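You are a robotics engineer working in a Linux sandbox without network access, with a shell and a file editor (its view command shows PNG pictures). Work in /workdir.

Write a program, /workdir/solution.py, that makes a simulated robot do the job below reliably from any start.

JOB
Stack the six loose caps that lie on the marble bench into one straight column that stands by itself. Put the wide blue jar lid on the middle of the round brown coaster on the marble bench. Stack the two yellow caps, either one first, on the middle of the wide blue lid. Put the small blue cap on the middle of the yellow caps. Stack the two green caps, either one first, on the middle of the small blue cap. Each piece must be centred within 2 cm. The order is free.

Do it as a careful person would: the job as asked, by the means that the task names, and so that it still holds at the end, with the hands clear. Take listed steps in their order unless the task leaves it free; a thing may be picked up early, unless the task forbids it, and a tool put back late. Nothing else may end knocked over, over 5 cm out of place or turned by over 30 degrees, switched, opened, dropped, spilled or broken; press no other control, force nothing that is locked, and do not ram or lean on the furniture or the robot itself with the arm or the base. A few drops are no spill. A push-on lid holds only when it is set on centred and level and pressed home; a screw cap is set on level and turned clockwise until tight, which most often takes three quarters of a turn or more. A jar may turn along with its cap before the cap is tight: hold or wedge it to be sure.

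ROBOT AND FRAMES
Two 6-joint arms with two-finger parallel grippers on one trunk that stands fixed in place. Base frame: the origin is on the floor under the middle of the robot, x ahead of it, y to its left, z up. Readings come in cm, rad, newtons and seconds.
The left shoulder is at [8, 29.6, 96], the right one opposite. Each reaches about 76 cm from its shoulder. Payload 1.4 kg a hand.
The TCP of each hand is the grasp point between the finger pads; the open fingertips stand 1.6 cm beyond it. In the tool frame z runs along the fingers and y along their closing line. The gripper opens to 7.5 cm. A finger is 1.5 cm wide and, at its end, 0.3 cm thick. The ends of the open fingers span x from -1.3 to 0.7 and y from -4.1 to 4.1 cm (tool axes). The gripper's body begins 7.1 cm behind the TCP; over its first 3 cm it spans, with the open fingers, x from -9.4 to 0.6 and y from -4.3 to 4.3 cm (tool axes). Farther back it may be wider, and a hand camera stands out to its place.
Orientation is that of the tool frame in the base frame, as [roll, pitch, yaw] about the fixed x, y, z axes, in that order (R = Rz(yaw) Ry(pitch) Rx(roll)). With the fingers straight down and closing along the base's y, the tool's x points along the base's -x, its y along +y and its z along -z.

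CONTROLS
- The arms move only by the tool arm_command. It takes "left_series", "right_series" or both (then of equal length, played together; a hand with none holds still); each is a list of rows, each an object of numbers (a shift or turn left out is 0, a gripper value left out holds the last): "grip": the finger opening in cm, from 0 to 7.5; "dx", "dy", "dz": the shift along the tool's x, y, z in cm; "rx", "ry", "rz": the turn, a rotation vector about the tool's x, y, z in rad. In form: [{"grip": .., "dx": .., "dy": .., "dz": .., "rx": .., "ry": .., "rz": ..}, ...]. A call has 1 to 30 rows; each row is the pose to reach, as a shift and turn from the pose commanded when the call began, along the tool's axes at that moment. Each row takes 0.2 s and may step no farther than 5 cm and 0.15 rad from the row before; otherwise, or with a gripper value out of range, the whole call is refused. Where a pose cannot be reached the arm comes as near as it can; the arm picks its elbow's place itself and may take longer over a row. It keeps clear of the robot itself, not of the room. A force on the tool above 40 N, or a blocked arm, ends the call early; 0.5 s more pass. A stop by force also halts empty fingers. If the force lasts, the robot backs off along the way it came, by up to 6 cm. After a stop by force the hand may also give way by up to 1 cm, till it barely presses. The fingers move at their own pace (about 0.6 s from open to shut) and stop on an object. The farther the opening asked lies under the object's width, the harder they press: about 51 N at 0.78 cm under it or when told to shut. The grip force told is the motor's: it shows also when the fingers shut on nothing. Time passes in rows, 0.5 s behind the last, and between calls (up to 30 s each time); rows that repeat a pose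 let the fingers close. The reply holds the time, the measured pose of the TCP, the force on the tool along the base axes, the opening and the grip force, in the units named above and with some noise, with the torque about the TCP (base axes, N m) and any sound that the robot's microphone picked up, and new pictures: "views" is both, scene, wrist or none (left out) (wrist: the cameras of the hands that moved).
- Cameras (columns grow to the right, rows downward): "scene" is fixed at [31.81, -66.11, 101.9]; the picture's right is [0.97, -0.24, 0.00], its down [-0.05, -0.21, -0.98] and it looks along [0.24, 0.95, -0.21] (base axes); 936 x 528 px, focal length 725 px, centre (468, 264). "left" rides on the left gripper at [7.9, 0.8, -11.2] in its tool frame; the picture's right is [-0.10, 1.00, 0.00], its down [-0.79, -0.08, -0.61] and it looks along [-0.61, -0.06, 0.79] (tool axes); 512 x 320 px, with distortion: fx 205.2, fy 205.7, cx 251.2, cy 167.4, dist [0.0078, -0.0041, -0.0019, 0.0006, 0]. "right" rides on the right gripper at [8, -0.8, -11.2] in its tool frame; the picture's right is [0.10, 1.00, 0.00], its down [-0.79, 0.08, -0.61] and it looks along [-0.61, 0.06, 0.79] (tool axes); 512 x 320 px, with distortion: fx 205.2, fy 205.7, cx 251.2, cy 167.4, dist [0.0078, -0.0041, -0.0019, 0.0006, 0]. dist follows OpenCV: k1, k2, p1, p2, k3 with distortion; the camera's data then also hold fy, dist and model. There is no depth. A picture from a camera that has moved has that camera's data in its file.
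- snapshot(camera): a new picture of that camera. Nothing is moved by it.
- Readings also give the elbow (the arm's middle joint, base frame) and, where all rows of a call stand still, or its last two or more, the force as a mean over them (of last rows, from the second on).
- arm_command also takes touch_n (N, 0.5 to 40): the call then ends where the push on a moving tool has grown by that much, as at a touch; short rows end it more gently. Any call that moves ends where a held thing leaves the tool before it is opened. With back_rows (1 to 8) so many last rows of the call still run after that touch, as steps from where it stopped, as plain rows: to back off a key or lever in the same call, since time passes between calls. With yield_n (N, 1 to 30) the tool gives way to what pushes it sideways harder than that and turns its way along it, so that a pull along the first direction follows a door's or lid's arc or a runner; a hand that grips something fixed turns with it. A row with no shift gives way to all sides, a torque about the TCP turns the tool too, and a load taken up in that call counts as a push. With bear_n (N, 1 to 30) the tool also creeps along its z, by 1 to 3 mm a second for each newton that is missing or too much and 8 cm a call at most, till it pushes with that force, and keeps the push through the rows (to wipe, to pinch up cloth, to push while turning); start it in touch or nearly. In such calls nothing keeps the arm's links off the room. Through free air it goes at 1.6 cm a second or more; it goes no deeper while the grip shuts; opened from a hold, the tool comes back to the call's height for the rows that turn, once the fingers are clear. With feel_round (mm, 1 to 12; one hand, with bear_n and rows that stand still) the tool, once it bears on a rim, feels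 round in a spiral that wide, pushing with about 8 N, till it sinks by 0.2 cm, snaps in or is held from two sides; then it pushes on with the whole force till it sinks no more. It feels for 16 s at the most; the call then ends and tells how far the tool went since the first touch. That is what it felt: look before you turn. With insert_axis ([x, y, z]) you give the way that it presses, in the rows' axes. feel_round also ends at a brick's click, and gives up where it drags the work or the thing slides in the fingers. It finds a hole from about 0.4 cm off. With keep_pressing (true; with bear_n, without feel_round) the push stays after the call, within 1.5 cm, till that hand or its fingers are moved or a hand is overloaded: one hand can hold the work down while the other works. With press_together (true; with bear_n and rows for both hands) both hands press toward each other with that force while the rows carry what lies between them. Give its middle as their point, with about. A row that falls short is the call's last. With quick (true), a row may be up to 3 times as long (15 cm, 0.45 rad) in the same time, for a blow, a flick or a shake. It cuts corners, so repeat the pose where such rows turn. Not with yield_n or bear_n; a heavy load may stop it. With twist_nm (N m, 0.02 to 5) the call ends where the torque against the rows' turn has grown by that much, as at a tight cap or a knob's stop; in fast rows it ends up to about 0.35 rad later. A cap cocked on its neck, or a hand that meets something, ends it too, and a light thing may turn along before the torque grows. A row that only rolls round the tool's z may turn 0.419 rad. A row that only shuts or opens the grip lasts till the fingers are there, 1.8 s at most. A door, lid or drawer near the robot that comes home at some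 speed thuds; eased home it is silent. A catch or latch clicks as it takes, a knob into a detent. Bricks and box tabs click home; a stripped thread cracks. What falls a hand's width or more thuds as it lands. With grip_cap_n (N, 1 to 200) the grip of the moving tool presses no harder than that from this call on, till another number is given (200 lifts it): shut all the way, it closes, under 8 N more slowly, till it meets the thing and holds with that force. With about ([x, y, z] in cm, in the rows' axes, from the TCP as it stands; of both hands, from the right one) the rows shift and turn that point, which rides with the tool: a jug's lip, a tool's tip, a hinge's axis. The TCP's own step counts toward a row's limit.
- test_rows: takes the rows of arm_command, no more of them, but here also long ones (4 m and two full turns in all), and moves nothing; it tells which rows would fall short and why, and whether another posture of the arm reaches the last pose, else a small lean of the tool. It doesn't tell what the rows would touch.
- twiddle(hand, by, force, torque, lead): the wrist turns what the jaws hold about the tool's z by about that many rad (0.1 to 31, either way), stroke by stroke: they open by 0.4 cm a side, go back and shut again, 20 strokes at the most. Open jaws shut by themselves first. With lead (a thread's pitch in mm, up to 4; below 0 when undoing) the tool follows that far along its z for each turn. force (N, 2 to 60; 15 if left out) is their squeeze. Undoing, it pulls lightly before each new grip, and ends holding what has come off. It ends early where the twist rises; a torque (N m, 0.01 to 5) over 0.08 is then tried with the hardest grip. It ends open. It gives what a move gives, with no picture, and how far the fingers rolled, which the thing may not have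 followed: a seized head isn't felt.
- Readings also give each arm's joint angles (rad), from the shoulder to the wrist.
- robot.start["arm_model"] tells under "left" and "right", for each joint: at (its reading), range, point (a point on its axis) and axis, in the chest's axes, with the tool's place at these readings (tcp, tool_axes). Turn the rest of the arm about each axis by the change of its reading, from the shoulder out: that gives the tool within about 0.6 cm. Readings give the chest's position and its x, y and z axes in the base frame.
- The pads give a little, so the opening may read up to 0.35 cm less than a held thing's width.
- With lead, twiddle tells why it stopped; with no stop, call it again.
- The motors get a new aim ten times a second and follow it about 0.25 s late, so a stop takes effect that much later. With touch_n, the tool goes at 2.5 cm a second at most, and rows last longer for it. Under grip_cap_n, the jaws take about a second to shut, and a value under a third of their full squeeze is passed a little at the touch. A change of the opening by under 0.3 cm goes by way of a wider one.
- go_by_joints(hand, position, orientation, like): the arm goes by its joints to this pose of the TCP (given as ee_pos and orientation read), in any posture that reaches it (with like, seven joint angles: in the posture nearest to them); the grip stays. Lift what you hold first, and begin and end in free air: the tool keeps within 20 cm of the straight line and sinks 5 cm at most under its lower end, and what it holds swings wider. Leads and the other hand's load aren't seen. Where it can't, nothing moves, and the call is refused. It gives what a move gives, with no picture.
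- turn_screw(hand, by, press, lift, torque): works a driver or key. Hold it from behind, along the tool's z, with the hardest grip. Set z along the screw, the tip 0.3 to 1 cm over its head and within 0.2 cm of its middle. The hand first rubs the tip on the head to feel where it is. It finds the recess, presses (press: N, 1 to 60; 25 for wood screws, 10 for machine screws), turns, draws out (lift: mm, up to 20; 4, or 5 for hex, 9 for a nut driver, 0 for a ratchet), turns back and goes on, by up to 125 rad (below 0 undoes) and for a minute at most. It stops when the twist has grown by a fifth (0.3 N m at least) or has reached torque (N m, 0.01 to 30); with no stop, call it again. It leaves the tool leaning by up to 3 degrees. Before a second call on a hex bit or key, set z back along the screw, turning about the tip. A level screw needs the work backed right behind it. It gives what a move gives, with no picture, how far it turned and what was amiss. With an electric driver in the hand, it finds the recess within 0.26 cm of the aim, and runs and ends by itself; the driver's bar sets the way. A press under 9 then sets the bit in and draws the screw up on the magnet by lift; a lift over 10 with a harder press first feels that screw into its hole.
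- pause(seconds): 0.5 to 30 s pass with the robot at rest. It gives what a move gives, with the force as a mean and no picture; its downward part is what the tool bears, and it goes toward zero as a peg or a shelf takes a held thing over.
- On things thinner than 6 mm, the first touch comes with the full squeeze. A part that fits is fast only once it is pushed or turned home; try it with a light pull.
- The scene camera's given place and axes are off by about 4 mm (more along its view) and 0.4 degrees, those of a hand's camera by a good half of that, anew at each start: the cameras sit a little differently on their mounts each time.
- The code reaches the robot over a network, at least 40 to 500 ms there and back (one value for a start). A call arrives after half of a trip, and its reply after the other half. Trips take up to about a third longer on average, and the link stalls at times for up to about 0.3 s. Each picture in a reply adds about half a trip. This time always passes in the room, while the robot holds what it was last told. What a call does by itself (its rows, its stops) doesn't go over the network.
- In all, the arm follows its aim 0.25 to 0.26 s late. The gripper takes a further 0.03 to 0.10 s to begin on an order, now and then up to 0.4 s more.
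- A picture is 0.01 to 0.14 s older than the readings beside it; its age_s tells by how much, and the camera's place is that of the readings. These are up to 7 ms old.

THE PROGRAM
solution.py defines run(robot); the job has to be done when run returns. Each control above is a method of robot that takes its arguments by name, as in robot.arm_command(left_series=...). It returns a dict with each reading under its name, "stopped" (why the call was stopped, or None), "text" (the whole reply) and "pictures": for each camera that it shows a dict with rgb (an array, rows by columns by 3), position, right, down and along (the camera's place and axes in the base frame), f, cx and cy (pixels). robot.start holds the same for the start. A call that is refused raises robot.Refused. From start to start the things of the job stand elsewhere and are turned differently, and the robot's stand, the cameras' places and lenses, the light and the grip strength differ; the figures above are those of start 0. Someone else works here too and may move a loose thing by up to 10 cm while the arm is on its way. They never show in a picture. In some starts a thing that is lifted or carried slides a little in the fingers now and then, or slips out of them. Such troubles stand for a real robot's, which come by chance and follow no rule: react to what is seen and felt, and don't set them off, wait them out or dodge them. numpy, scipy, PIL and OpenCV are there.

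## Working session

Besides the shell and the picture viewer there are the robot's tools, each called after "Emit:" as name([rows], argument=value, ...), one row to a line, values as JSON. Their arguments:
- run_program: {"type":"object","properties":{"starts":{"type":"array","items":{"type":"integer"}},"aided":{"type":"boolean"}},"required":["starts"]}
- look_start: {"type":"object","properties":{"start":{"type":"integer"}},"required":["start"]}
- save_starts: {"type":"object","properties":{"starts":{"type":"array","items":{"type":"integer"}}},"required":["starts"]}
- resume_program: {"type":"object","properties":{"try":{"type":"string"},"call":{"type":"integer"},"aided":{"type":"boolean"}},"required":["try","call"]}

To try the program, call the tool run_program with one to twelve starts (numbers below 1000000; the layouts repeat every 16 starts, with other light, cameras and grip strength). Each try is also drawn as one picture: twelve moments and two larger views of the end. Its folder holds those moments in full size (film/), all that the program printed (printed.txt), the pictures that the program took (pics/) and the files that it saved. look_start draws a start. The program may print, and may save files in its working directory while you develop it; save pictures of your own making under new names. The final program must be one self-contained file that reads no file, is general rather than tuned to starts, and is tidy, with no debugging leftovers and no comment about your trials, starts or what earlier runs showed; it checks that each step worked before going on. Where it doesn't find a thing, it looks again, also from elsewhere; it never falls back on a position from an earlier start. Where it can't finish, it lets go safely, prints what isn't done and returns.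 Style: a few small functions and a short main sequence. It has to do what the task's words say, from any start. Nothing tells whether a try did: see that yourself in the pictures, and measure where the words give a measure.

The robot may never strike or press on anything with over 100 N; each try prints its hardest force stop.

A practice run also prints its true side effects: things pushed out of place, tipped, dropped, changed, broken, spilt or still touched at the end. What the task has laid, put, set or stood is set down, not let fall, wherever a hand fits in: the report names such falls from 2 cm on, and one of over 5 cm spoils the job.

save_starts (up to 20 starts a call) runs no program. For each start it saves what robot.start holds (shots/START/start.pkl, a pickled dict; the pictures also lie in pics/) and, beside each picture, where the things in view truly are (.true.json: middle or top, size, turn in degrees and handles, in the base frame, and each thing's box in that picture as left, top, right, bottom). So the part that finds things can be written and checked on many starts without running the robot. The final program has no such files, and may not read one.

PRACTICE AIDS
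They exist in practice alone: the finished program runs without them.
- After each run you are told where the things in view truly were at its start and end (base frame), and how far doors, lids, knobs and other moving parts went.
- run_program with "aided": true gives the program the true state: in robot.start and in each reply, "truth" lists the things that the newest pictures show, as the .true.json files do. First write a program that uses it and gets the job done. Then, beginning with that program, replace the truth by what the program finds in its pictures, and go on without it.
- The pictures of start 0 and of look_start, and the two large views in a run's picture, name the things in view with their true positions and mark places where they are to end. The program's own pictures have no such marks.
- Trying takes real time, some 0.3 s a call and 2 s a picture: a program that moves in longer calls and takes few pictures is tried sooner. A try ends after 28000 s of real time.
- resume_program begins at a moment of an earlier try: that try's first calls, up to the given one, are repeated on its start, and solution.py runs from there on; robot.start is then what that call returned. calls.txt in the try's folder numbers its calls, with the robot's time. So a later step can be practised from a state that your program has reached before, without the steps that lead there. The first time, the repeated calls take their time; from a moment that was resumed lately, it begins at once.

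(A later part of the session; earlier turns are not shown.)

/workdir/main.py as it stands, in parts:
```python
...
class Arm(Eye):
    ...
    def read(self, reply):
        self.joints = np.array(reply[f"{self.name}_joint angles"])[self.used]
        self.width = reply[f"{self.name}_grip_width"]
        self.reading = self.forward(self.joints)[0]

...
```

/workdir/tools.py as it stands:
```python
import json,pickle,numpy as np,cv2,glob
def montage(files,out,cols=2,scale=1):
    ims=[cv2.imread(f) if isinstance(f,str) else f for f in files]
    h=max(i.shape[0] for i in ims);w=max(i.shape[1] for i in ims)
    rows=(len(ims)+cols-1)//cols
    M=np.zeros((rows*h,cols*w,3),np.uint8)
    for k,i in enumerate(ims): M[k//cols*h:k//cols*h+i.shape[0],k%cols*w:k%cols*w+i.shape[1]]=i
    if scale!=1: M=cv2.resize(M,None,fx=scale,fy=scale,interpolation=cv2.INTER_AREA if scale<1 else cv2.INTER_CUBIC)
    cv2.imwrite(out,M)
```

```bash
cd /workdir && sed -n 680,1000p main.py
```

```text
def nearest_arm(world, point):
    return min(world.arms, key=lambda arm: apart(arm.pivots[0], point))


def plan_move(world, thing, source, target):
    """The arm and tool axes, with the least tilt, to take a piece from one place so that it can be set down at another."""
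    for least_elbow, slant in EASY + STRAINED:
        arms = world.arms if (least_elbow, slant) in EASY else [nearest_arm(world, target)]
        for tilt in np.radians(np.arange(22, 60, 3)):
            for arm in sorted(arms, key=lambda arm: (arm.parked, apart(arm.pivots[0], target))):
                load = Load(thing, local(grasp_pose(thing.kind, source, leaning(0, tilt)), source), leaning(0, tilt)[2])
                if setting_stance(world, arm, load, target, slant, least_elbow) is not None:
                    bend = least_elbow if arm is nearest_arm(world, source) else max(least_elbow, 0.75)
                    axes = stance(world, arm, thing, partial(grasp_pose, thing.kind), source, tilt, bend)
                    if axes is not None:
                        return arm, axes
    return None


def free_spots(world, thing):
    """Places on the bench with room around them, nearest to the thing first."""
    ground = cv2.convexHull(np.float32(world.ground)[:, :2].copy())
    (x0, y0), (x1, y1) = ground.min((0, 1)), ground.max((0, 1))
    spots = [np.array([x, y, BENCH + thing.kind.height / 2]) for x in np.arange(x0, x1, 4) for y in np.arange(y0, y1, 4)
             if cv2.pointPolygonTest(ground, (float(x), float(y)), False) >= 0]
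    spots = [s for s in spots if all(apart(s, t.centre) > t.kind.radius + thing.kind.radius + 3.5 for t in world.standing())]
    return sorted(spots, key=lambda s: apart(s, thing.centre))


def within_reach(world, point):
    """The point itself, or one up to 1 cm nearer to an arm where it lies at the very end of the reach."""
    arm = nearest_arm(world, point)
    for inward in np.linspace(0, 1, 6):
        near = point + inward * unit((arm.pivots[0] - point) * [1, 1, 0])
        if arm.reaches(grasp_pose(GREEN, near + 8 * UP, leaning(arm.heading(point), 1.0)), 0.8):
            break
    return near


def column_place(world, column):
    """Where the centre of the next piece belongs."""
    centres = [thing.centre for thing in column[2:] or column[1:]]
    axis = np.mean(centres, 0) if centres else within_reach(world, column[0].centre)
    return np.r_[axis[:2], column[-1].top + COLUMN[len(column)].height / 2]


def lying_over(world, base, radius):
    """The things that stand higher than this one and reach into a circle around its middle, the topmost first."""
    over = [t for t in world.standing() if t.top > base.top + 0.4 and apart(t.centre, base.centre) < radius + t.kind.radius]
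    return sorted(over, key=lambda t: -t.top)


def in_the_way(world, column):
    return lying_over(world, column[-1], COLUMN[len(column)].radius + 0.3)


def destinations(world, thing):
    """Places for a piece, the best first: the column if it is its turn, else bench spots from which it can get there."""
    column = world.column()
    due = column and thing.kind is COLUMN[len(column)] and set(in_the_way(world, column)) <= {thing}
    if due:
        yield column_place(world, column), column
    for spot in free_spots(world, thing)[:10]:
        if not due or plan_move(world, thing, spot, column_place(world, column)):
            yield spot, []
    if not thing.present:
        yield from ((spot, []) for spot in free_spots(world, thing))


# Motions

def cross(world, arm, pose):
    """Go to the pose along the lowest way that passes clear of everything."""
    now = arm.pose()
    for height in np.arange(min(now[2, 3], pose[2, 3]), 105, 0.5):
        start, end = (shifted(p, max(0, height - p[2, 3]) * UP) for p in (now, pose))
        if clearance([between(start, end, share) for share in np.linspace(0, 1, 25)], arm.shape(), world.standing()) > 1.8:
            break
    if start[2, 3] > now[2, 3]:
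        arm.move(start, stride=1.2)
    arm.move(end)
    if end[2, 3] > pose[2, 3]:
        arm.move(pose, stride=1.2)


def park(world, arm):
    if not arm.parked:
        place = arm.pivots[0] * [1, 1.2, 0] + [27, 0, 101]
        cross(world, arm, frame(leaning(arm.heading(place), 0.35), place))
        arm.fix_aim()
        arm.parked = True


def travel(world, arm, pose):
    for other in world.arms:
        if other is not arm:
            park(world, other)
    cross(world, arm, pose)


def overlook(world, arm, point, height, tilt):
    """Bring the hand's camera to where it looks down on the bench around a point."""
    heading = arm.heading(point)
    reach = np.clip(apart(point, arm.pivots[0]) - 13, 30, 50)
    place = arm.pivots[0] * [1, 1, 0] + [reach * np.cos(heading), reach * np.sin(heading), BENCH + height]
    travel(world, arm, frame(leaning(heading, tilt), place))


def calibrate(world, arm):
    """Find the camera's true mount from the fingertips, and the arm's errors from two looks at the bench."""
    known = [t.centre for t in world.standing()]
    replies, fits = [], []
    for height, tilt in ((19, 0.3), (14, 0.75)):
        overlook(world, arm, np.mean(known, 0) if known else np.array([55.0, 0, 0]), height, tilt)
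        replies.append(world.robot.snapshot(camera=arm.name))
    for reply in replies + [world.robot.start]:
        view = View(reply["pictures"][arm.name])
        view.pose = arm.mount
        fits.append(fit(view, "dark", partial(fingertips, arm.width), np.zeros(3), 1.0, view.cover([])))
    best = max(fits, key=lambda found: found.agreeing)
    if best.agreeing > 0.6:
        arm.mount = shifted(arm.mount, -best.centre)
    for reply in replies:
        world.take_in(arm, reply)


def watch(world, *eyes):
    """Look, and make sure that nothing has been moved; gives the things seen."""
    before = {thing: thing.centre for thing in world.standing()}
    seen = world.look(*eyes)
    for thing, place in before.items():
        if not thing.present or np.linalg.norm(thing.centre - place) > 1.5:
            raise Mishap(f"the {thing.kind.name} is not where it was")
    return seen


def line_up(world, arm, goal, within, *eyes):
    """Close in on goal(), which follows the map; where friction leaves the hand too far off, rise and try anew."""
    for attempt in range(6):
        seen = set()
        for height in (2.1, 0.9, 0):
            arm.move(above(goal(), height), FINE)
            seen |= watch(world, arm, *eyes)
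        miss = arm.miss(goal())
        if np.hypot(*miss[:2]) < within + 0.03 * attempt and abs(miss[2]) < 0.22 + 0.03 * attempt:
            return seen
        arm.move(shifted(arm.pose(), UP), FINE)
    raise Mishap(f"the {arm.name} hand does not line up")


def pick_up(world, arm, thing, axes):
    kind = thing.kind

    def goal():
        return grasp_pose(kind, thing.centre, axes)
    travel(world, arm, above(goal(), HOVER))
    arm.grip(opening(kind))
    watch(world, world.scene, arm)
    if not thing.seen:
        raise Mishap(f"the {kind.name} is not seen in front of the fingers")
    line_up(world, arm, goal, 0.3)
    arm.grip(0)
    if abs(arm.width - 2 * kind.radius) > 0.3:
        raise Mishap(f"the fingers closed to {arm.width} cm and not on the {kind.name}")
    world.grasped(arm, thing)
    arm.move(shifted(arm.pose(), 2.2 * UP), stride=0.8)
    world.look(arm, world.scene)


def set_down(world, arm, axes, spot, column):
    """Set the held piece down on the column, wherever the map has that by then, or else at the spot."""
    thing = arm.held

    def place():
        return column_place(world, column) if column else spot

    def goal():
        return release_pose(arm.load, place(), axes)
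    travel(world, arm, above(goal(), HOVER))
    seen = watch(world, world.scene, arm) | line_up(world, arm, goal, 0.35 if thing.kind is LID else 0.22, world.scene)
    if column and column[-1] not in seen:
        raise Mishap(f"the {column[-1].kind.name} is not seen under the {thing.kind.name}")
    for piece in column[1:]:
        world.loosen(piece.slot[:2], 0.1)
    world.released(arm, place()[2])
    arm.grip(opening(thing.kind))
    arm.move(above(arm.pose(), 2.0), stride=0.8)
    arm.move(above(arm.pose(), 3.0))
    if thing not in watch(world, world.scene, arm):
        raise Mishap(f"the {thing.kind.name} is not seen where it was set down")


def fetch(world):
    """Pick up the piece that is due, or first one that lies in its way."""
    column = world.column()
    if not column:
        raise Mishap("the coaster is not in sight")
    kind = COLUMN[len(column)]
    due = sorted((t for t in world.standing() if t.kind is kind and t not in column), key=lambda t: apart(t.centre, column[0].centre))
    for thing in in_the_way(world, column)[:1] or due:
        thing = (lying_over(world, thing, thing.kind.radius - 0.3) + [thing])[0]
        for place, _ in destinations(world, thing):
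            plan = plan_move(world, thing, thing.centre, place)
            if plan:
                return pick_up(world, plan[0], thing, plan[1])
    raise Mishap(f"no {kind.name} can be reached" if due else f"no {kind.name} is in sight")


def deliver(world, arm, places):
    """Set the held piece down at the first of these places that the arm can get it to."""
    for place, column in places:
        for least_elbow, slant in EASY + STRAINED:
            axes = setting_stance(world, arm, arm.load, place, slant, least_elbow - 0.05)
            if axes is not None:
                return set_down(world, arm, axes, place, column)
    raise Mishap(f"there is no place for the {arm.held.kind.name}")


def put_aside(world):
    for arm in world.arms:
        if arm.held:
            deliver(world, arm, [(spot, []) for spot in free_spots(world, arm.held)])


def back_off(world):
    """Open the hands that hold nothing, lift them clear, and look afresh."""
    for arm in world.arms:
        if not arm.parked:
            if not arm.holds():
                if arm.held:
                    world.released(arm)
                arm.grip(OPEN if arm.width > opening(YELLOW) + 0.5 else opening(YELLOW))
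            if arm.pose()[2, 3] < BENCH + 15:
                arm.move(above(arm.pose(), 2.5), stride=1.2)
            arm.fix_aim()
            world.look(arm)
    world.look(world.scene)


def recover(world):
    """Back off; for what is still missing then, look from other sides as well."""
    back_off(world)
    if world.missing():
        put_aside(world)
    for side in (0, 12, -12):
        for arm in world.arms:
            if world.missing():
                overlook(world, arm, np.mean(world.ground or [[55, 0, 0]], 0) + [0, side, 0], 20 - abs(side) / 2, 0.3 + abs(side) / 40)
                world.look(world.scene, arm)


def withdraw(world):
    for arm in world.arms:
        park(world, arm)


def prepare(world):
    world.take_in(world.scene, world.robot.start)
    withdraw(world)
    for arm in world.arms:
        calibrate(world, arm)
    world.ground = [thing.centre for thing in world.standing()]


def advance(world):
    """Take the next step; True once the whole column is seen standing with the hands clear."""
    holder = next((arm for arm in world.arms if arm.held), None)
    if not world.ground:
        prepare(world)
    elif holder:
        deliver(world, holder, destinations(world, holder.held))
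    elif len(world.column()) < len(COLUMN):
        fetch(world)
    else:
        withdraw(world)
        watch(world, world.scene)
        return len(world.column()) == len(COLUMN)
    return False


def give_up(world):
    for step in (back_off, put_aside, back_off, put_aside, withdraw):
        try:
            step(world)
        except Mishap as mishap:
            print(mishap)
    lacking = [kind.name for kind in COLUMN[max(1, len(world.column())):]]
    print("Not stacked: " + ", ".join(lacking) if lacking else "The column could not be checked with the hands clear.")


def run(robot):
    world, step, mishaps = World(robot), advance, 0
    for _ in range(70):
        try:
            if step(world):
                print("The six caps stand in one column on the coaster.")
                return
            step = advance
        except Mishap as mishap:
            print(f"{mishap}; looking again")
            step, mishaps = recover, mishaps + 1
            if mishaps > 12:
                break
    give_up(world)
```

```bash
cd /workdir && ls; ls -d */ | head -50; cat dev.py; cat faults.py; python -m pyflakes main.py 2>&1 | head; awk 'length>140' main.py | wc -l; awk 'length>130' main.py | wc -l
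```

```text
arm.py
dbg.py
dev.py
dv.py
e1.py
e30.py
ed.py
err.pkl
ex4.py
ex5.py
ex6.py
exp_head.py
faults.py
fr.py
hm.py
kin.py
lib_tmp.py
main.py
main_v1.py
main_v2.py
main_v3.py
main_v4.py
main_v5.py
mv.pkl
mv.py
o1.txt
pics
pnp.py
rdbg.py
replay.py
runs
rv.py
shape.pkl
shots
solution.py
start0
stats.py
stats2.py
t1.py
t10.py
t11.py
t12.py
t13.py
t14.py
t15.py
t16.py
t17.py
t18.py
t19.py
t2.py
t20.py
t21.py
t22.py
t23.py
t24.py
t25.py
t26.py
t27.py
t3.py
t4.py
t5.py
t6.py
t7.py
t8.py
t9.py
tip.py
tools.py
tr.py
tune.py
v
vis.py
pics/
runs/
shots/
start0/
v/

# ---- development harness ----
import pickle, time, traceback, copy
np.set_printoptions(precision=2, suppress=True, linewidth=200)
_run = run
DEV = dict(log=[], n=0, out=[], t=0, looks=[])
def say(*a): DEV['out'].append(' '.join(str(x) for x in a))
class Logger:
    def __init__(s, robot): s.r = robot; s.start = robot.start; s.Refused = robot.Refused
    def __getattr__(s, name):
        f = getattr(s.r, name)
        def call(**k):
            r = f(**k); DEV['n'] += 1; DEV['log'].append((name, k, r)); DEV['t'] = r.get('time_s') or DEV['t']
            if r.get('stopped') or 'sound' in r.get('text', ''): say('  !!', DEV['n'], name, r.get('stopped'), [l for l in r['text'].split('\n') if 'sound' in l])
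            return r
        return call
def _wrap(cls, name, before=None, after=None):
    f = getattr(cls, name) if cls else globals()[name]
    def g(*a, **k):
        if before: before(*a, **k)
        r = f(*a, **k)
        if after: after(r, *a, **k)
        return r
    setattr(cls, name, g) if cls else globals().__setitem__(name, g)
def _short(t): return {'coaster': 'C', 'wide blue lid': 'L', 'yellow cap': 'Y', 'small blue cap': 'B', 'green cap': 'G'}[t.kind.name]
def _map(w): return ' '.join(f'{_short(t)}{t.centre}' for t in w.standing())
def _before_look(w, eye, reply):
    idx = next((i + 1 for i, l in enumerate(DEV['log']) if l[2] is reply), 0)
    DEV['looks'].append(dict(n=idx, eye=eye.name, state=w.state.copy(), cov=w.cov.copy(), ground=list(w.ground),
        things=[dict({k: v for k, v in vars(t).items() if k not in ('kind', 'state', 'slot')}, holder=t.holder and t.holder.name, missed_by=set(t.missed_by)) for t in w.things],
        eyes={e.name: {k: v for k, v in vars(e).items() if k in ('mount', 'reading', 'last_seen_at', 'width', 'joints', 'parked')} for e in w.arms + [w.scene]}))
    DEV['found'] = []
def _after_look(r, w, eye, reply):
    s = ''.join(('^' if t.seen else '~' if t.seen is None else 'v') if t.holder else _short(t) if t.seen else '!' if not t.present else '.' if t.seen is None else _short(t).lower() for t in w.things)
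    ld = tr = ''
    for a in w.arms:
        if a.held:
            ld = f'load {a.load.centre} pitch {np.degrees(np.arctan2(-a.load.up[0], -a.load.up[2])):.0f}'
            if reply.get('truth'):
                c = a.held.centre; T = min((t for t in reply['truth'] if t['name'] == 'lid'), key=lambda t: np.linalg.norm(c - t['centre']))
                tr = f"est-true {c - T['centre']} tilt {T['tilt']}"
    say(f"  look#{DEV['looks'][-1]['n']} {eye.name} {s} {eye.pose()[:3, 3] if eye.name != 'scene' else ''} {ld} {tr} {' '.join(DEV['found'])}")
_wrap(World, 'take_in', before=_before_look, after=_after_look)
_wrap(World, 'search', after=lambda r, w, e, v, t: r and DEV['found'].append(f'found {_short(t)}{t.centre}'))
_wrap(Arm, 'move', after=lambda r, a, pose, stride=2.0: stride == FINE and say(f"    mv#{DEV['n']} miss {np.round(a.miss(pose) * 10)} q3 {a.joints[2]:.2f}"))
_wrap(Arm, 'grip', after=lambda r, a, w: say(f"    grip#{DEV['n']} {w:.1f} -> {a.width}"))
def _tilt(a, A, p): return f'tilt {np.degrees(np.arccos(-A[2, 2])):.0f} swing {np.degrees(np.arctan2(A[1, 2], A[0, 2]) - a.heading(p)):.0f}'
_wrap(None, 'pick_up', before=lambda w, a, t, A: say(f"PICK #{DEV['n']} t={DEV['t']} {t.kind.name} {t.centre} {a.name} {_tilt(a, A, t.centre)}"))
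_wrap(None, 'set_down', before=lambda w, a, A, p, c: say(f"SET #{DEV['n']} {p} {_tilt(a, A, p)}"), after=lambda r, w, *a: say('MAP', len(w.column()), _map(w)))
_wrap(None, 'calibrate', after=lambda r, w, a: say('CAL', a.name, np.degrees(w.state[a.slot][:3]), w.state[a.slot][3:], 'mount', a.mount[:3, 3]))
_wrap(None, 'recover', before=lambda w: say('RECOVER', DEV['n']), after=lambda r, w: say('MAP', len(w.column()), _map(w)))
_wrap(Mishap, '__init__', before=lambda m, text: say('MISHAP', DEV['n'], text))
def run(robot):
    t0 = time.process_time()
    try: _run(Logger(robot))
    except Exception: say(traceback.format_exc()); print(traceback.format_exc())
    finally:
        say('END', DEV['t'], 'cpu', round(time.process_time() - t0))
        open('trace.txt', 'w').write('\n'.join(DEV['out']) + '\n')
        for _, _, r in DEV['log']:
            for p in r.get('pictures', {}).values(): p['rgb'] = cv2.imencode('.png', p['rgb'])[1]
        pickle.dump((robot.start, DEV['log']), open('log.pkl', 'wb')); pickle.dump(DEV['looks'], open('looks.pkl', 'wb'))

# ---- own fault injection (development only) ----
P_MOVE, P_SLIP = 0.0, 0.4
def _rng(w):
    if 'rng' not in DEV: DEV['rng'] = np.random.default_rng(int(w.robot.start['pictures']['scene']['rgb'].sum()) % 100000); DEV['faults'] = 0
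    return DEV['rng']
def _stale(w, t):
    r = _rng(w)
    for _ in range(30):
        a = r.uniform(0, 6.3); d = r.choice([1.0, 2.0, 4.0, 7.0, 10.0]) * np.array([np.cos(a), np.sin(a), 0]); c = t.centre + d
        if all(apart(c, o.centre) > o.kind.radius + t.kind.radius + 0.5 for o in w.standing() if o is not t) and 38 < c[0] < 72 and abs(c[1]) < 24:
            w.state[t.slot] = c; say('FAULT stale', t.kind.name, d); DEV['faults'] += 1; return
_fetch, _deliver, _set_down = fetch, deliver, set_down
def fetch(w):
    r = _rng(w); col = w.column()
    if col and DEV['faults'] < 4 and r.random() < P_MOVE:
        due = sorted((t for t in w.standing() if t.kind is COLUMN[len(col)] and t not in col), key=lambda t: apart(t.centre, col[0].centre))
        if due and due[0].top < 75: _stale(w, due[0])
    _fetch(w)
def deliver(w, arm, places):
    if len(w.column()) == 1 and not DEV.get('coaster') and _rng(w).random() < P_MOVE * 1.5:
        DEV['coaster'] = 1; _stale(w, w.things[0]); places = destinations(w, arm.held)
    _deliver(w, arm, places)
def set_down(w, arm, axes, place, column):
    r = _rng(w)
    if DEV.get('slips', 0) < 1 and r.random() < P_SLIP:
        DEV['slips'] = DEV.get('slips', 0) + 1; share = r.choice([0, 0.3, 0.6]); end = above(release_pose(arm.load, place, axes), HOVER)
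        if share: p = between(arm.pose(), end, share); cross(w, arm, p)
        say('FAULT slip', arm.held.kind.name, arm.held.centre)
        arm.robot.arm_command(**{arm.name + '_series': [{'grip': min(7.5, arm.width + 0.8)}] * 4}); arm.grip(0)
    _set_down(w, arm, axes, place, column)
python3.13: No module named pyflakes
4
8
```

```bash
cd /workdir && ls runs | tail -15; ls runs/$(ls runs | tail -1); for d in runs/021*; do echo $d; grep -n -B6 -A8 MISHAP $d/trace.txt | cut -c1-200; done 2>/dev/null | head -90
```

```text
016_start50
016_start51
016_start52
016_start53
016_start54
021_start1034
021_start1057
021_start1068
021_start1070
021_start1079
021_start2000
021_start2003
021_start2006
021_start2013
021_start52
calls.txt
film
film.png
log.pkl
looks.pkl
pics
printed.txt
solution.py
trace.txt
runs/021_start1034
6-  look#14 right CLYYBGG [ 40.95 -11.66  85.36]   
7-CAL right [0.34 1.92 0.32] [-0.    0.1  -0.1   0.62 -0.13 -0.37] mount [  8.08  -0.74 -11.16]
8-PICK #14 t=28.7 wide blue lid [47.78 10.12 73.3 ] right tilt 31 swing 0
9-    grip#16 7.5 -> 7.5
10-  look#17 scene CLY!BGG    
11-  look#18 right CLY!... [45.74  7.89 78.3 ]   
12:MISHAP 18 the yellow cap is not where it was
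13-RECOVER 18
14-    grip#19 7.5 -> 7.5
15-  look#22 right CLY!... [44.65  6.82 80.66]   
16-  look#23 scene CLY!BGG    
17-  look#27 scene CLY!BGG    
18-  look#28 left CLYYBGG [42.31  2.78 91.86]   
19-MAP 1 C[60.46 -5.09 72.29] L[47.54 10.21 73.3 ] Y[59.51 10.3  72.66] Y[44.63 -0.81 72.65] B[ 59.69 -19.7   72.63] G[ 44.71 -11.79  72.56] G[ 49.72 -19.77  72.56]
20-PICK #28 t=51.9 wide blue lid [47.54 10.21 73.3 ] right tilt 31 swing 0
runs/021_start1057
runs/021_start1068
runs/021_start1070
runs/021_start1079
6-  look#14 right CLYYBGG [ 41.73 -12.56  85.31]   
7-CAL right [-1.1   2.31  3.52] [-0.05 -0.41  0.07  0.79  0.34 -0.31] mount [  7.75  -0.71 -10.73]
8-PICK #14 t=24.9 wide blue lid [47.88  9.62 73.29] right tilt 49 swing 0
9-    grip#16 7.5 -> 7.5
10-  look#17 scene CLY!BGG    
11-  look#18 right .LY!... [45.51  7.32 77.99]   
12:MISHAP 18 the yellow cap is not where it was
13-RECOVER 18
14-    grip#19 7.5 -> 7.5
15-  look#22 right CLY!... [44.35  6.37 80.49]   
16-  look#23 scene CLY!BGG    
17-  look#27 scene CLY!BGG    
18-  look#28 left CLYYBGG [43.26  1.91 91.95]   
19-MAP 1 C[68.71 -5.95 72.29] L[47.74  9.67 73.29] Y[59.74  9.74 72.66] Y[44.75 -1.35 72.65] B[ 59.87 -20.27  72.65] G[ 44.83 -12.33  72.56] G[ 49.86 -20.32  72.55]
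20-PICK #28 t=44.5 wide blue lid [47.74  9.67 73.29] right tilt 49 swing 0
runs/021_start2000
runs/021_start2003
runs/021_start2006
runs/021_start2013
runs/021_start52
```

```bash
cd /workdir && cat dv.py; cat dbg.py; ls runs/021_start1034/pics | head -20
```

```text
"""dv.py RUN:n[:thing] ... : redo logged looks, draw a crop around a thing"""
from dbg import *
T=[]
for a in sys.argv[1:]:
    run,n,*k=a.split(':');n=int(n);k=int(k[0]) if k else 1
    s,log,looks=load(run);L=next(l for l in looks if l['n']==n);w,eye=world_at(s,L);print('look',a,eye.name);c0=w.things[k].centre
    z=6 if eye.name=='scene' else 3
    ims,rec=redo(w,eye,reply_of(s,log,n),zoom=z);print('  ->',code(w));c=np.int32((rec[0][5].project(c0)[0]+.5)*z)
    for im in ims:
        im=cv2.copyMakeBorder(im,400,400,400,400,0);T.append(im[c[1]+220:c[1]+580,c[0]+180:c[0]+620])
montage(T,'v/a.png',2 if len(T)<3 else 4,1 if len(T)<5 else .9)
"""dbg.py RUN n1 n2 ... : redo these looks with the present main.py and draw them"""
import pickle,types,json,sys,time,glob
import main
from main import *
from tools import montage
np.set_printoptions(precision=2,suppress=True,linewidth=200)
def maps(v):
    m=v.match;return np.uint8(np.clip(m['blue'][...,None]*[255,80,0]+m['green'][...,None]*[0,255,0]+m['yellow'][...,None]*[0,255,255]+m['cork'][...,None]*[0,0,255],0,255))
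def load(run):
    d=glob.glob(f'runs/{run}*')[0] if not run.startswith('runs') else run
    s,log=pickle.load(open(d+'/log.pkl','rb'));looks=pickle.load(open(d+'/looks.pkl','rb'))
    return s,log,looks
def reply_of(s,log,n):
    if n==0: return s
    r=dict(log[n-1][2]);r['pictures']={k:dict(p,rgb=cv2.imdecode(p['rgb'],1)) for k,p in r['pictures'].items()};return r
def world_at(s,L):
    w=World(types.SimpleNamespace(start=s));w.state[:]=L['state'];w.cov=L['cov'].copy();w.ground=L['ground']
    E={e.name:e for e in w.arms+[w.scene]}
    for t,d in zip(w.things,L['things']):
        vars(t).update(d);t.holder=E.get(d.get('holder'))
        if t.holder: t.holder.held=t
    for e in E.values(): vars(e).update(L['eyes'][e.name])
    return w,{e.name:e for e in w.arms+[w.scene]}[L['eye']]
def redo(w,eye,reply,verbose=True,zoom=3):
    rec=[];of=main.find
    def f(view,kind,guess,spread,hidden,reach,up=UP):
        r=of(view,kind,guess,spread,hidden,reach,up);body=cylinder(kind,up)
        p,n=silhouette(body,view,r.centre);px=view.project(p)
        rec.append((kind,view.project(silhouette(body,view,guess)[0]),px,sample(hidden,px)[0]>=.5,r,view))
        if verbose: print('   ',kind.name,'guess',guess,'fit-guess',r.centre-guess,'vis %.2f agr %.2f reach %d'%(r.visible,r.agreeing,reach),'depth %.3f'%(view.depth(r.centre)/view.depth(guess)))
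        return r
    main.find=f
    try: w.take_in(eye,reply)
    finally: main.find=of
    v=View(reply['pictures'][eye.name]);ims=[]
    for base in (np.uint8(np.clip(v.rgb[...,::-1]*(150/max(np.median(v.rgb.max(2)),90)),0,255)),maps(v)):
        im=cv2.resize(base,None,fx=zoom,fy=zoom,interpolation=cv2.INTER_CUBIC)
        for kind,g,px,hid,r,_ in rec:
            for q,h in zip(px,hid): cv2.circle(im,tuple(np.int32((q+.5)*zoom*16)),16,(255,0,255) if h else (255,255,255) if r.agreeing>.5 else (0,0,255),-1,shift=4)
        ims.append(im)
    return ims,rec
def code(w):
    return ''.join(('^' if t.seen else '~' if t.seen is None else 'v') if t.holder else 'X' if t.seen else '!' if not t.present else '.' if t.seen is None else '-' for t in w.things)
if __name__=='__main__':
    s,log,looks=load(sys.argv[1]);T=[]
    for n in map(int,sys.argv[2:]):
        L=next(l for l in looks if l['n']==n);w,eye=world_at(s,L);print('look',n,eye.name)
        ims,rec=redo(w,eye,reply_of(s,log,n),zoom=2);print('  ->',code(w))
        T+=[im[416:,360:1384] if eye.name=='scene' else im for im in ims]
    montage(T,'v/a.png',2,.9 if len(T)>2 else 1)
000_left.json
000_left.png
000_right.json
000_right.png
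000_scene.json
000_scene.png
008_left.json
008_left.png
010_left.json
010_left.png
016_right.json
016_right.png
018_right.json
018_right.png
022_scene.json
022_scene.png
023_right.json
023_right.png
027_right.json
027_right.png
```

View /workdir/runs/021_start1034/film.png

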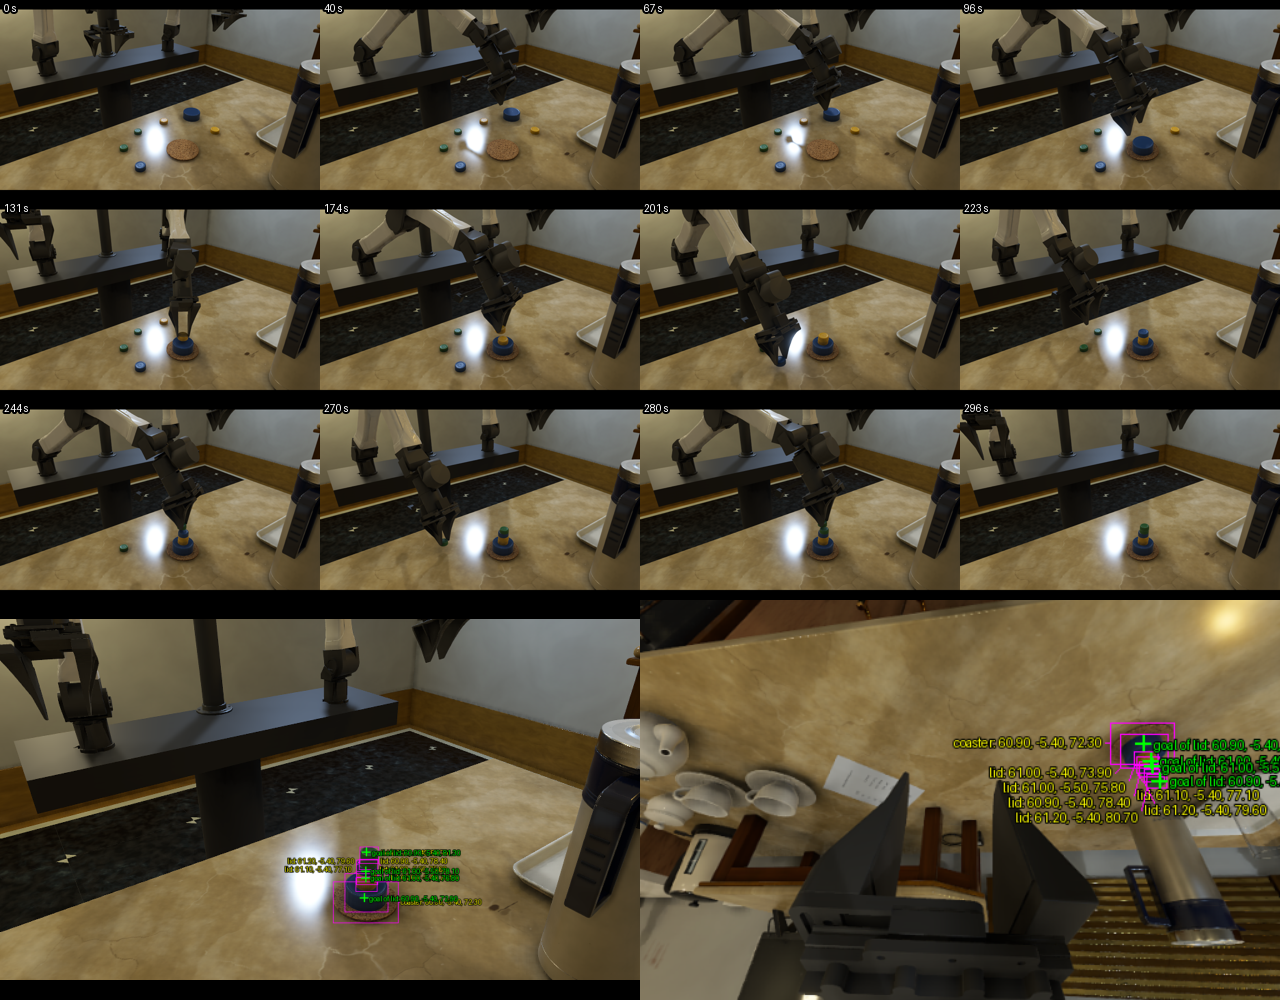

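```bash
cd /workdir && python dv.py 021_start1034:17:3 021_start1079:17:3 2>&1 | tail -30
```

```text
look 021_start1034:17:3 scene
    wide blue lid guess [47.78 10.12 73.3 ] fit-guess [-0.67  0.65 -0.58] vis 0.84 agr 0.89 reach 0 depth 1.012
    coaster guess [60.61 -5.12 72.3 ] fit-guess [-0.71  0.66 -0.81] vis 1.00 agr 0.89 reach 0 depth 1.017
    small blue cap guess [ 59.81 -19.71  72.64] fit-guess [-0.42  0.22 -0.47] vis 1.00 agr 0.97 reach 0 depth 1.010
    yellow cap guess [59.74 10.17 72.66] fit-guess [-0.26  0.31 -0.24] vis 1.00 agr 0.88 reach 0 depth 1.006
    yellow cap guess [44.83 -0.82 72.65] fit-guess [ 0.4  -0.35  0.9 ] vis 1.00 agr 0.25 reach 0 depth 0.990
    yellow cap guess [44.83 -0.82 72.65] fit-guess [ 0.38 -0.34  0.87] vis 1.00 agr 0.27 reach 5 depth 0.990
    green cap guess [ 44.88 -11.79  72.56] fit-guess [-0.31  0.17 -0.23] vis 1.00 agr 0.94 reach 0 depth 1.005
    green cap guess [ 49.87 -19.76  72.55] fit-guess [-0.63  0.29 -0.54] vis 1.00 agr 0.88 reach 0 depth 1.012
  -> XXX!XXX
look 021_start1079:17:3 scene
    wide blue lid guess [47.88  9.62 73.29] fit-guess [-0.75  0.69 -0.63] vis 0.86 agr 0.89 reach 0 depth 1.013
    coaster guess [68.79 -6.   72.29] fit-guess [-0.54  0.56 -0.69] vis 1.00 agr 0.81 reach 0 depth 1.015
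    small blue cap guess [ 59.88 -20.28  72.65] fit-guess [-0.27  0.13 -0.28] vis 1.00 agr 1.00 reach 0 depth 1.006
    yellow cap guess [59.88  9.68 72.65] fit-guess [-0.15  0.16 -0.14] vis 1.00 agr 0.77 reach 0 depth 1.003
    yellow cap guess [44.87 -1.33 72.65] fit-guess [-0.01  0.03  0.15] vis 1.00 agr 0.19 reach 0 depth 0.999
    yellow cap guess [44.87 -1.33 72.65] fit-guess [0.03 0.01 0.2 ] vis 1.00 agr 0.19 reach 5 depth 0.999
    green cap guess [ 44.9  -12.31  72.55] fit-guess [-0.49  0.24 -0.34] vis 1.00 agr 0.91 reach 0 depth 1.008
    green cap guess [ 49.9  -20.29  72.55] fit-guess [-0.6   0.21 -0.47] vis 1.00 agr 0.88 reach 0 depth 1.010
  -> XXX!XXX
```

View /workdir/v/a.png

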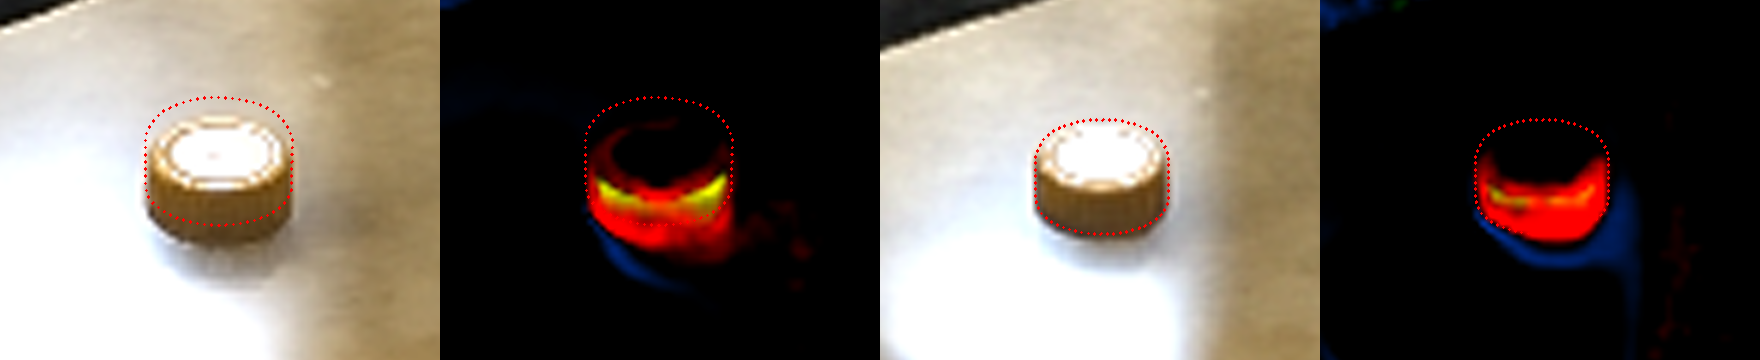

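```bash
cd /workdir && cat > unused.py <<'EOF'
import ast,collections,sys
t=ast.parse(open('main.py').read())
used=collections.Counter()
for n in ast.walk(t):
    if isinstance(n,ast.Name) and isinstance(n.ctx,ast.Load): used[n.id]+=1
    if isinstance(n,ast.Attribute) and isinstance(n.ctx,ast.Load): used[n.attr]+=1
for n in ast.walk(t):
    if isinstance(n,(ast.FunctionDef,ast.ClassDef)) and not used[n.name] and not n.name.startswith('__'): print('def',n.name)
    if isinstance(n,ast.Name) and isinstance(n.ctx,ast.Store) and not used[n.id] and n.id!='_': print('name',n.id,n.lineno)
    if isinstance(n,ast.Attribute) and isinstance(n.ctx,ast.Store) and not used[n.attr]: print('attr',n.attr,n.lineno)
    if isinstance(n,ast.FunctionDef):
        loc={m.id for m in ast.walk(n) if isinstance(m,ast.Name) and isinstance(m.ctx,ast.Load)}
        for a in n.args.args:
            if a.arg not in loc: print('arg',n.name,a.arg)
        for m in ast.walk(n):
            if isinstance(m,ast.Name) and isinstance(m.ctx,ast.Store) and m.id not in loc and m.id!='_': print('local',n.name,m.id)
        if n.end_lineno-n.lineno>22: print('long',n.name,n.end_lineno-n.lineno)
EOF
python unused.py; awk 'length>120 {print FNR": "length": "$0}' main.py; cat replay.py
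```

```text
def run
36: 121: FINGER_EDGE = np.array([[-1.59, 0.02, 0.3], [-0.46, 0.02, 1.57], [0.6, 0.03, 1.57], [0.6, 0.3, 1.57], [0.7, 0.61, -0.6]])
138: 121:             "yellow": ramp(-blue, 0.25, 0.55) * ramp(red, 0.36, 0.28) * ramp(red, -0.1, -0.03) * ramp(light, -1.3, -1.0),
141: 140:             "cork": ramp(red + 0.33 * blue, 0.02, 0.08) * ramp(red, 0.4, 0.3) * ramp(abs(blue + 0.1), 0.45, 0.35) * ramp(light, -1.2, -0.9),
150: 122:         bent = np.c_[x * grow + 2 * p1 * x * y + p2 * (r2 + 2 * x * x), y * grow + p1 * (r2 + 2 * y * y) + 2 * p2 * x * y]
234: 126:         visible = (sample(hidden, pixels)[0] < 0.5) & (pixels > 4).all(1) & (pixels < np.array(hidden.shape[::-1]) - 5).all(1)
235: 128:         slope = np.column_stack([((view.project(points + 0.01 * axis) - pixels) * normals).sum(1) / 0.01 for axis in np.eye(3)])
250: 124:     inside = cv2.fillConvexPoly(np.zeros(size[::-1], np.float32), cv2.convexHull(np.int32(16 * (pixels - low))), 1, shift=4)
260: 129:     return fit(view, kind.colour, partial(silhouette, body), snap(view, kind.colour, body, guess, hidden, reach), spread, hidden)
298: 147:         self.tool = frame(Rotation.from_matrix(chest[:3, :3] @ np.transpose(model["tool_axes"])).as_matrix(), apply(chest, np.array(model["tcp"])))
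397: 142:         self.call("go_by_joints", hand=self.name, position=self.reading[:3, 3].tolist(), orientation=orientation.tolist(), like=like.tolist())
514: 123:             ways = np.outer(thing.axis, thing.axis) if thing.holder else np.pad(np.eye(2) - np.outer(sight, sight), (0, 1))
537: 136:             return view.cover(others + [part for part, point in zip(parts, nearest) if view.depth(point) < view.depth(centre) - 0.7], 1)
552: 130:             if found.visible > 0.3 and found.agreeing > (0.8 if nudged else 0.5) and self.update(eye, view, thing, found, nudged):
563: 126:         """Where a thing seen at this pixel could lie, on the bench or on another thing; each with the doubt in its height."""
566: 122:         covered = [t for t in self.missing() if t is not thing and t.mapped and t.top > BENCH + 3 and kind is not COASTER]
569: 122:             borne = apart(centre, base.centre) < base.kind.radius if base else 25 < centre[0] < 90 and abs(centre[1]) < 50
570: 150:             gaps = [apart(centre, t.centre) - t.kind.radius for t in others if abs(t.centre[2] - centre[2]) < (t.kind.height + kind.height) / 2 - 0.3]
577: 124:         taken = [t.body() for t in self.things if t.holder or t.present and t.kind.colour == kind.colour and t is not thing]
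614: 142:         view.hands = np.maximum(*(view.cover([apply(arm.pose(), part) for part in arm.shape()], 2 if arm is eye else 4) for arm in self.arms))
649: 130:     """The tool's pose that brings the held piece to this place without pressing, and the fingertips clear of what is under it."""
659: 124:     gaps = [np.maximum(points[:, 2] - t.top, np.hypot(*(points - t.centre)[:, :2].T) - t.kind.radius).min() for t in things]
687: 123:     """The arm and tool axes, with the least tilt, to take a piece from one place so that it can be set down at another."""
707: 125:     spots = [s for s in spots if all(apart(s, t.centre) > t.kind.radius + thing.kind.radius + 3.5 for t in world.standing())]
730: 124:     over = [t for t in world.standing() if t.top > base.top + 0.4 and apart(t.centre, base.centre) < radius + t.kind.radius]
739: 121:     """Places for a piece, the best first: the column if it is its turn, else bench spots from which it can get there."""
758: 123:         if clearance([between(start, end, share) for share in np.linspace(0, 1, 25)], arm.shape(), world.standing()) > 1.8:
880: 134:     due = sorted((t for t in world.standing() if t.kind is kind and t not in column), key=lambda t: apart(t.centre, column[0].centre))
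929: 135:                 overlook(world, arm, np.mean(world.ground or [[55, 0, 0]], 0) + [0, side, 0], 20 - abs(side) / 2, 0.3 + abs(side) / 40)
"""replay.py [-v] RUN... : run the present perception over a log, and compare with the truth"""
from dbg import *
KN=[LID,COASTER,YELLOW,YELLOW,BLUE,GREEN,GREEN]
def truths(s,log):
    f=lambda r:[t for t in r.get('truth',[]) if t['name'] in('lid','coaster')]
    P=[np.array(t['centre']) for t in f(s)];size=[max(t['size']) for t in f(s)];out=[list(P)]
    for _,_,r in log:
        tr=f(r);used=set();ui=set()
        for d,i,j in sorted((np.linalg.norm(P[i]-t['centre'])+(100 if abs(max(t['size'])-size[i])>.3 else 0),i,j) for i in range(len(P)) for j,t in enumerate(tr)):
            if i not in ui and j not in used: ui.add(i);used.add(j);P[i]=np.array(tr[j]['centre'])
        out.append(list(P))
    return out
def replay(run,verbose=False,upto=9999,hook=None,data=None):
    s,log,looks=data or load(run);w=World(types.SimpleNamespace(start=s));A={a.name:a for a in w.arms};done=0;odd=[]
    for L in looks:
        if L['n']>upto: break
        for n in range(done+1,L['n']+1):
            name,k,r=log[n-1]
            if name=='snapshot': continue
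            a=A[k.get('hand') or ('left' if 'left_series' in k else 'right')];g=k.get(a.name+'_series',[{}])[0].get('grip')
            if g and a.held:
                if a.holds():
                    t=a.held;c=t.centre;base=max([x for x in w.standing() if apart(x.centre,c)<x.kind.radius],key=lambda x:x.top,default=None)
                    for u in w.standing(): w.loosen(u.slot[:2],.1*(u.kind is not COASTER and apart(u.centre,c)<2))
                    w.released(a,(base.top if base else BENCH)+t.kind.height/2)
                else: w.released(a)
            a.read(r)
            if g==0 and a.width>1:
                w.grasped(a,min((x for x in w.standing() if x.kind is not COASTER),key=lambda t:np.linalg.norm(t.centre-apply(a.pose(),PAD))))
        done=max(done,L['n'])
        for a in w.arms: a.mount=L['eyes'][a.name]['mount']
        eye=A.get(L['eye'],w.scene);before=[(t.present,t.centre) for t in w.things]
        if hook: hook(w,eye,L,reply_of(s,log,L['n']))
        else: w.take_in(eye,reply_of(s,log,L['n']))
        c=code(w);jump=[f'{t.kind.name}{t.centre}' for t,(p,q) in zip(w.things,before) if L['n'] and t.present and (not p or np.linalg.norm(t.centre-q)>.7)]
        if '-' in c or '!' in c or 'v' in c or jump: odd.append(f"{L['n']}{eye.name[0]}:{c}{jump or ''}")
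        if verbose: print(L['n'],eye.name,c,jump or '',*[a.load.centre for a in w.arms if a.held])
    return w,odd
if __name__=='__main__':
    v='-v' in sys.argv
    for run in [a for a in sys.argv[1:] if a!='-v']:
        w,odd=replay(run,v);print(run,'col',len(w.column()),odd[:12])
```

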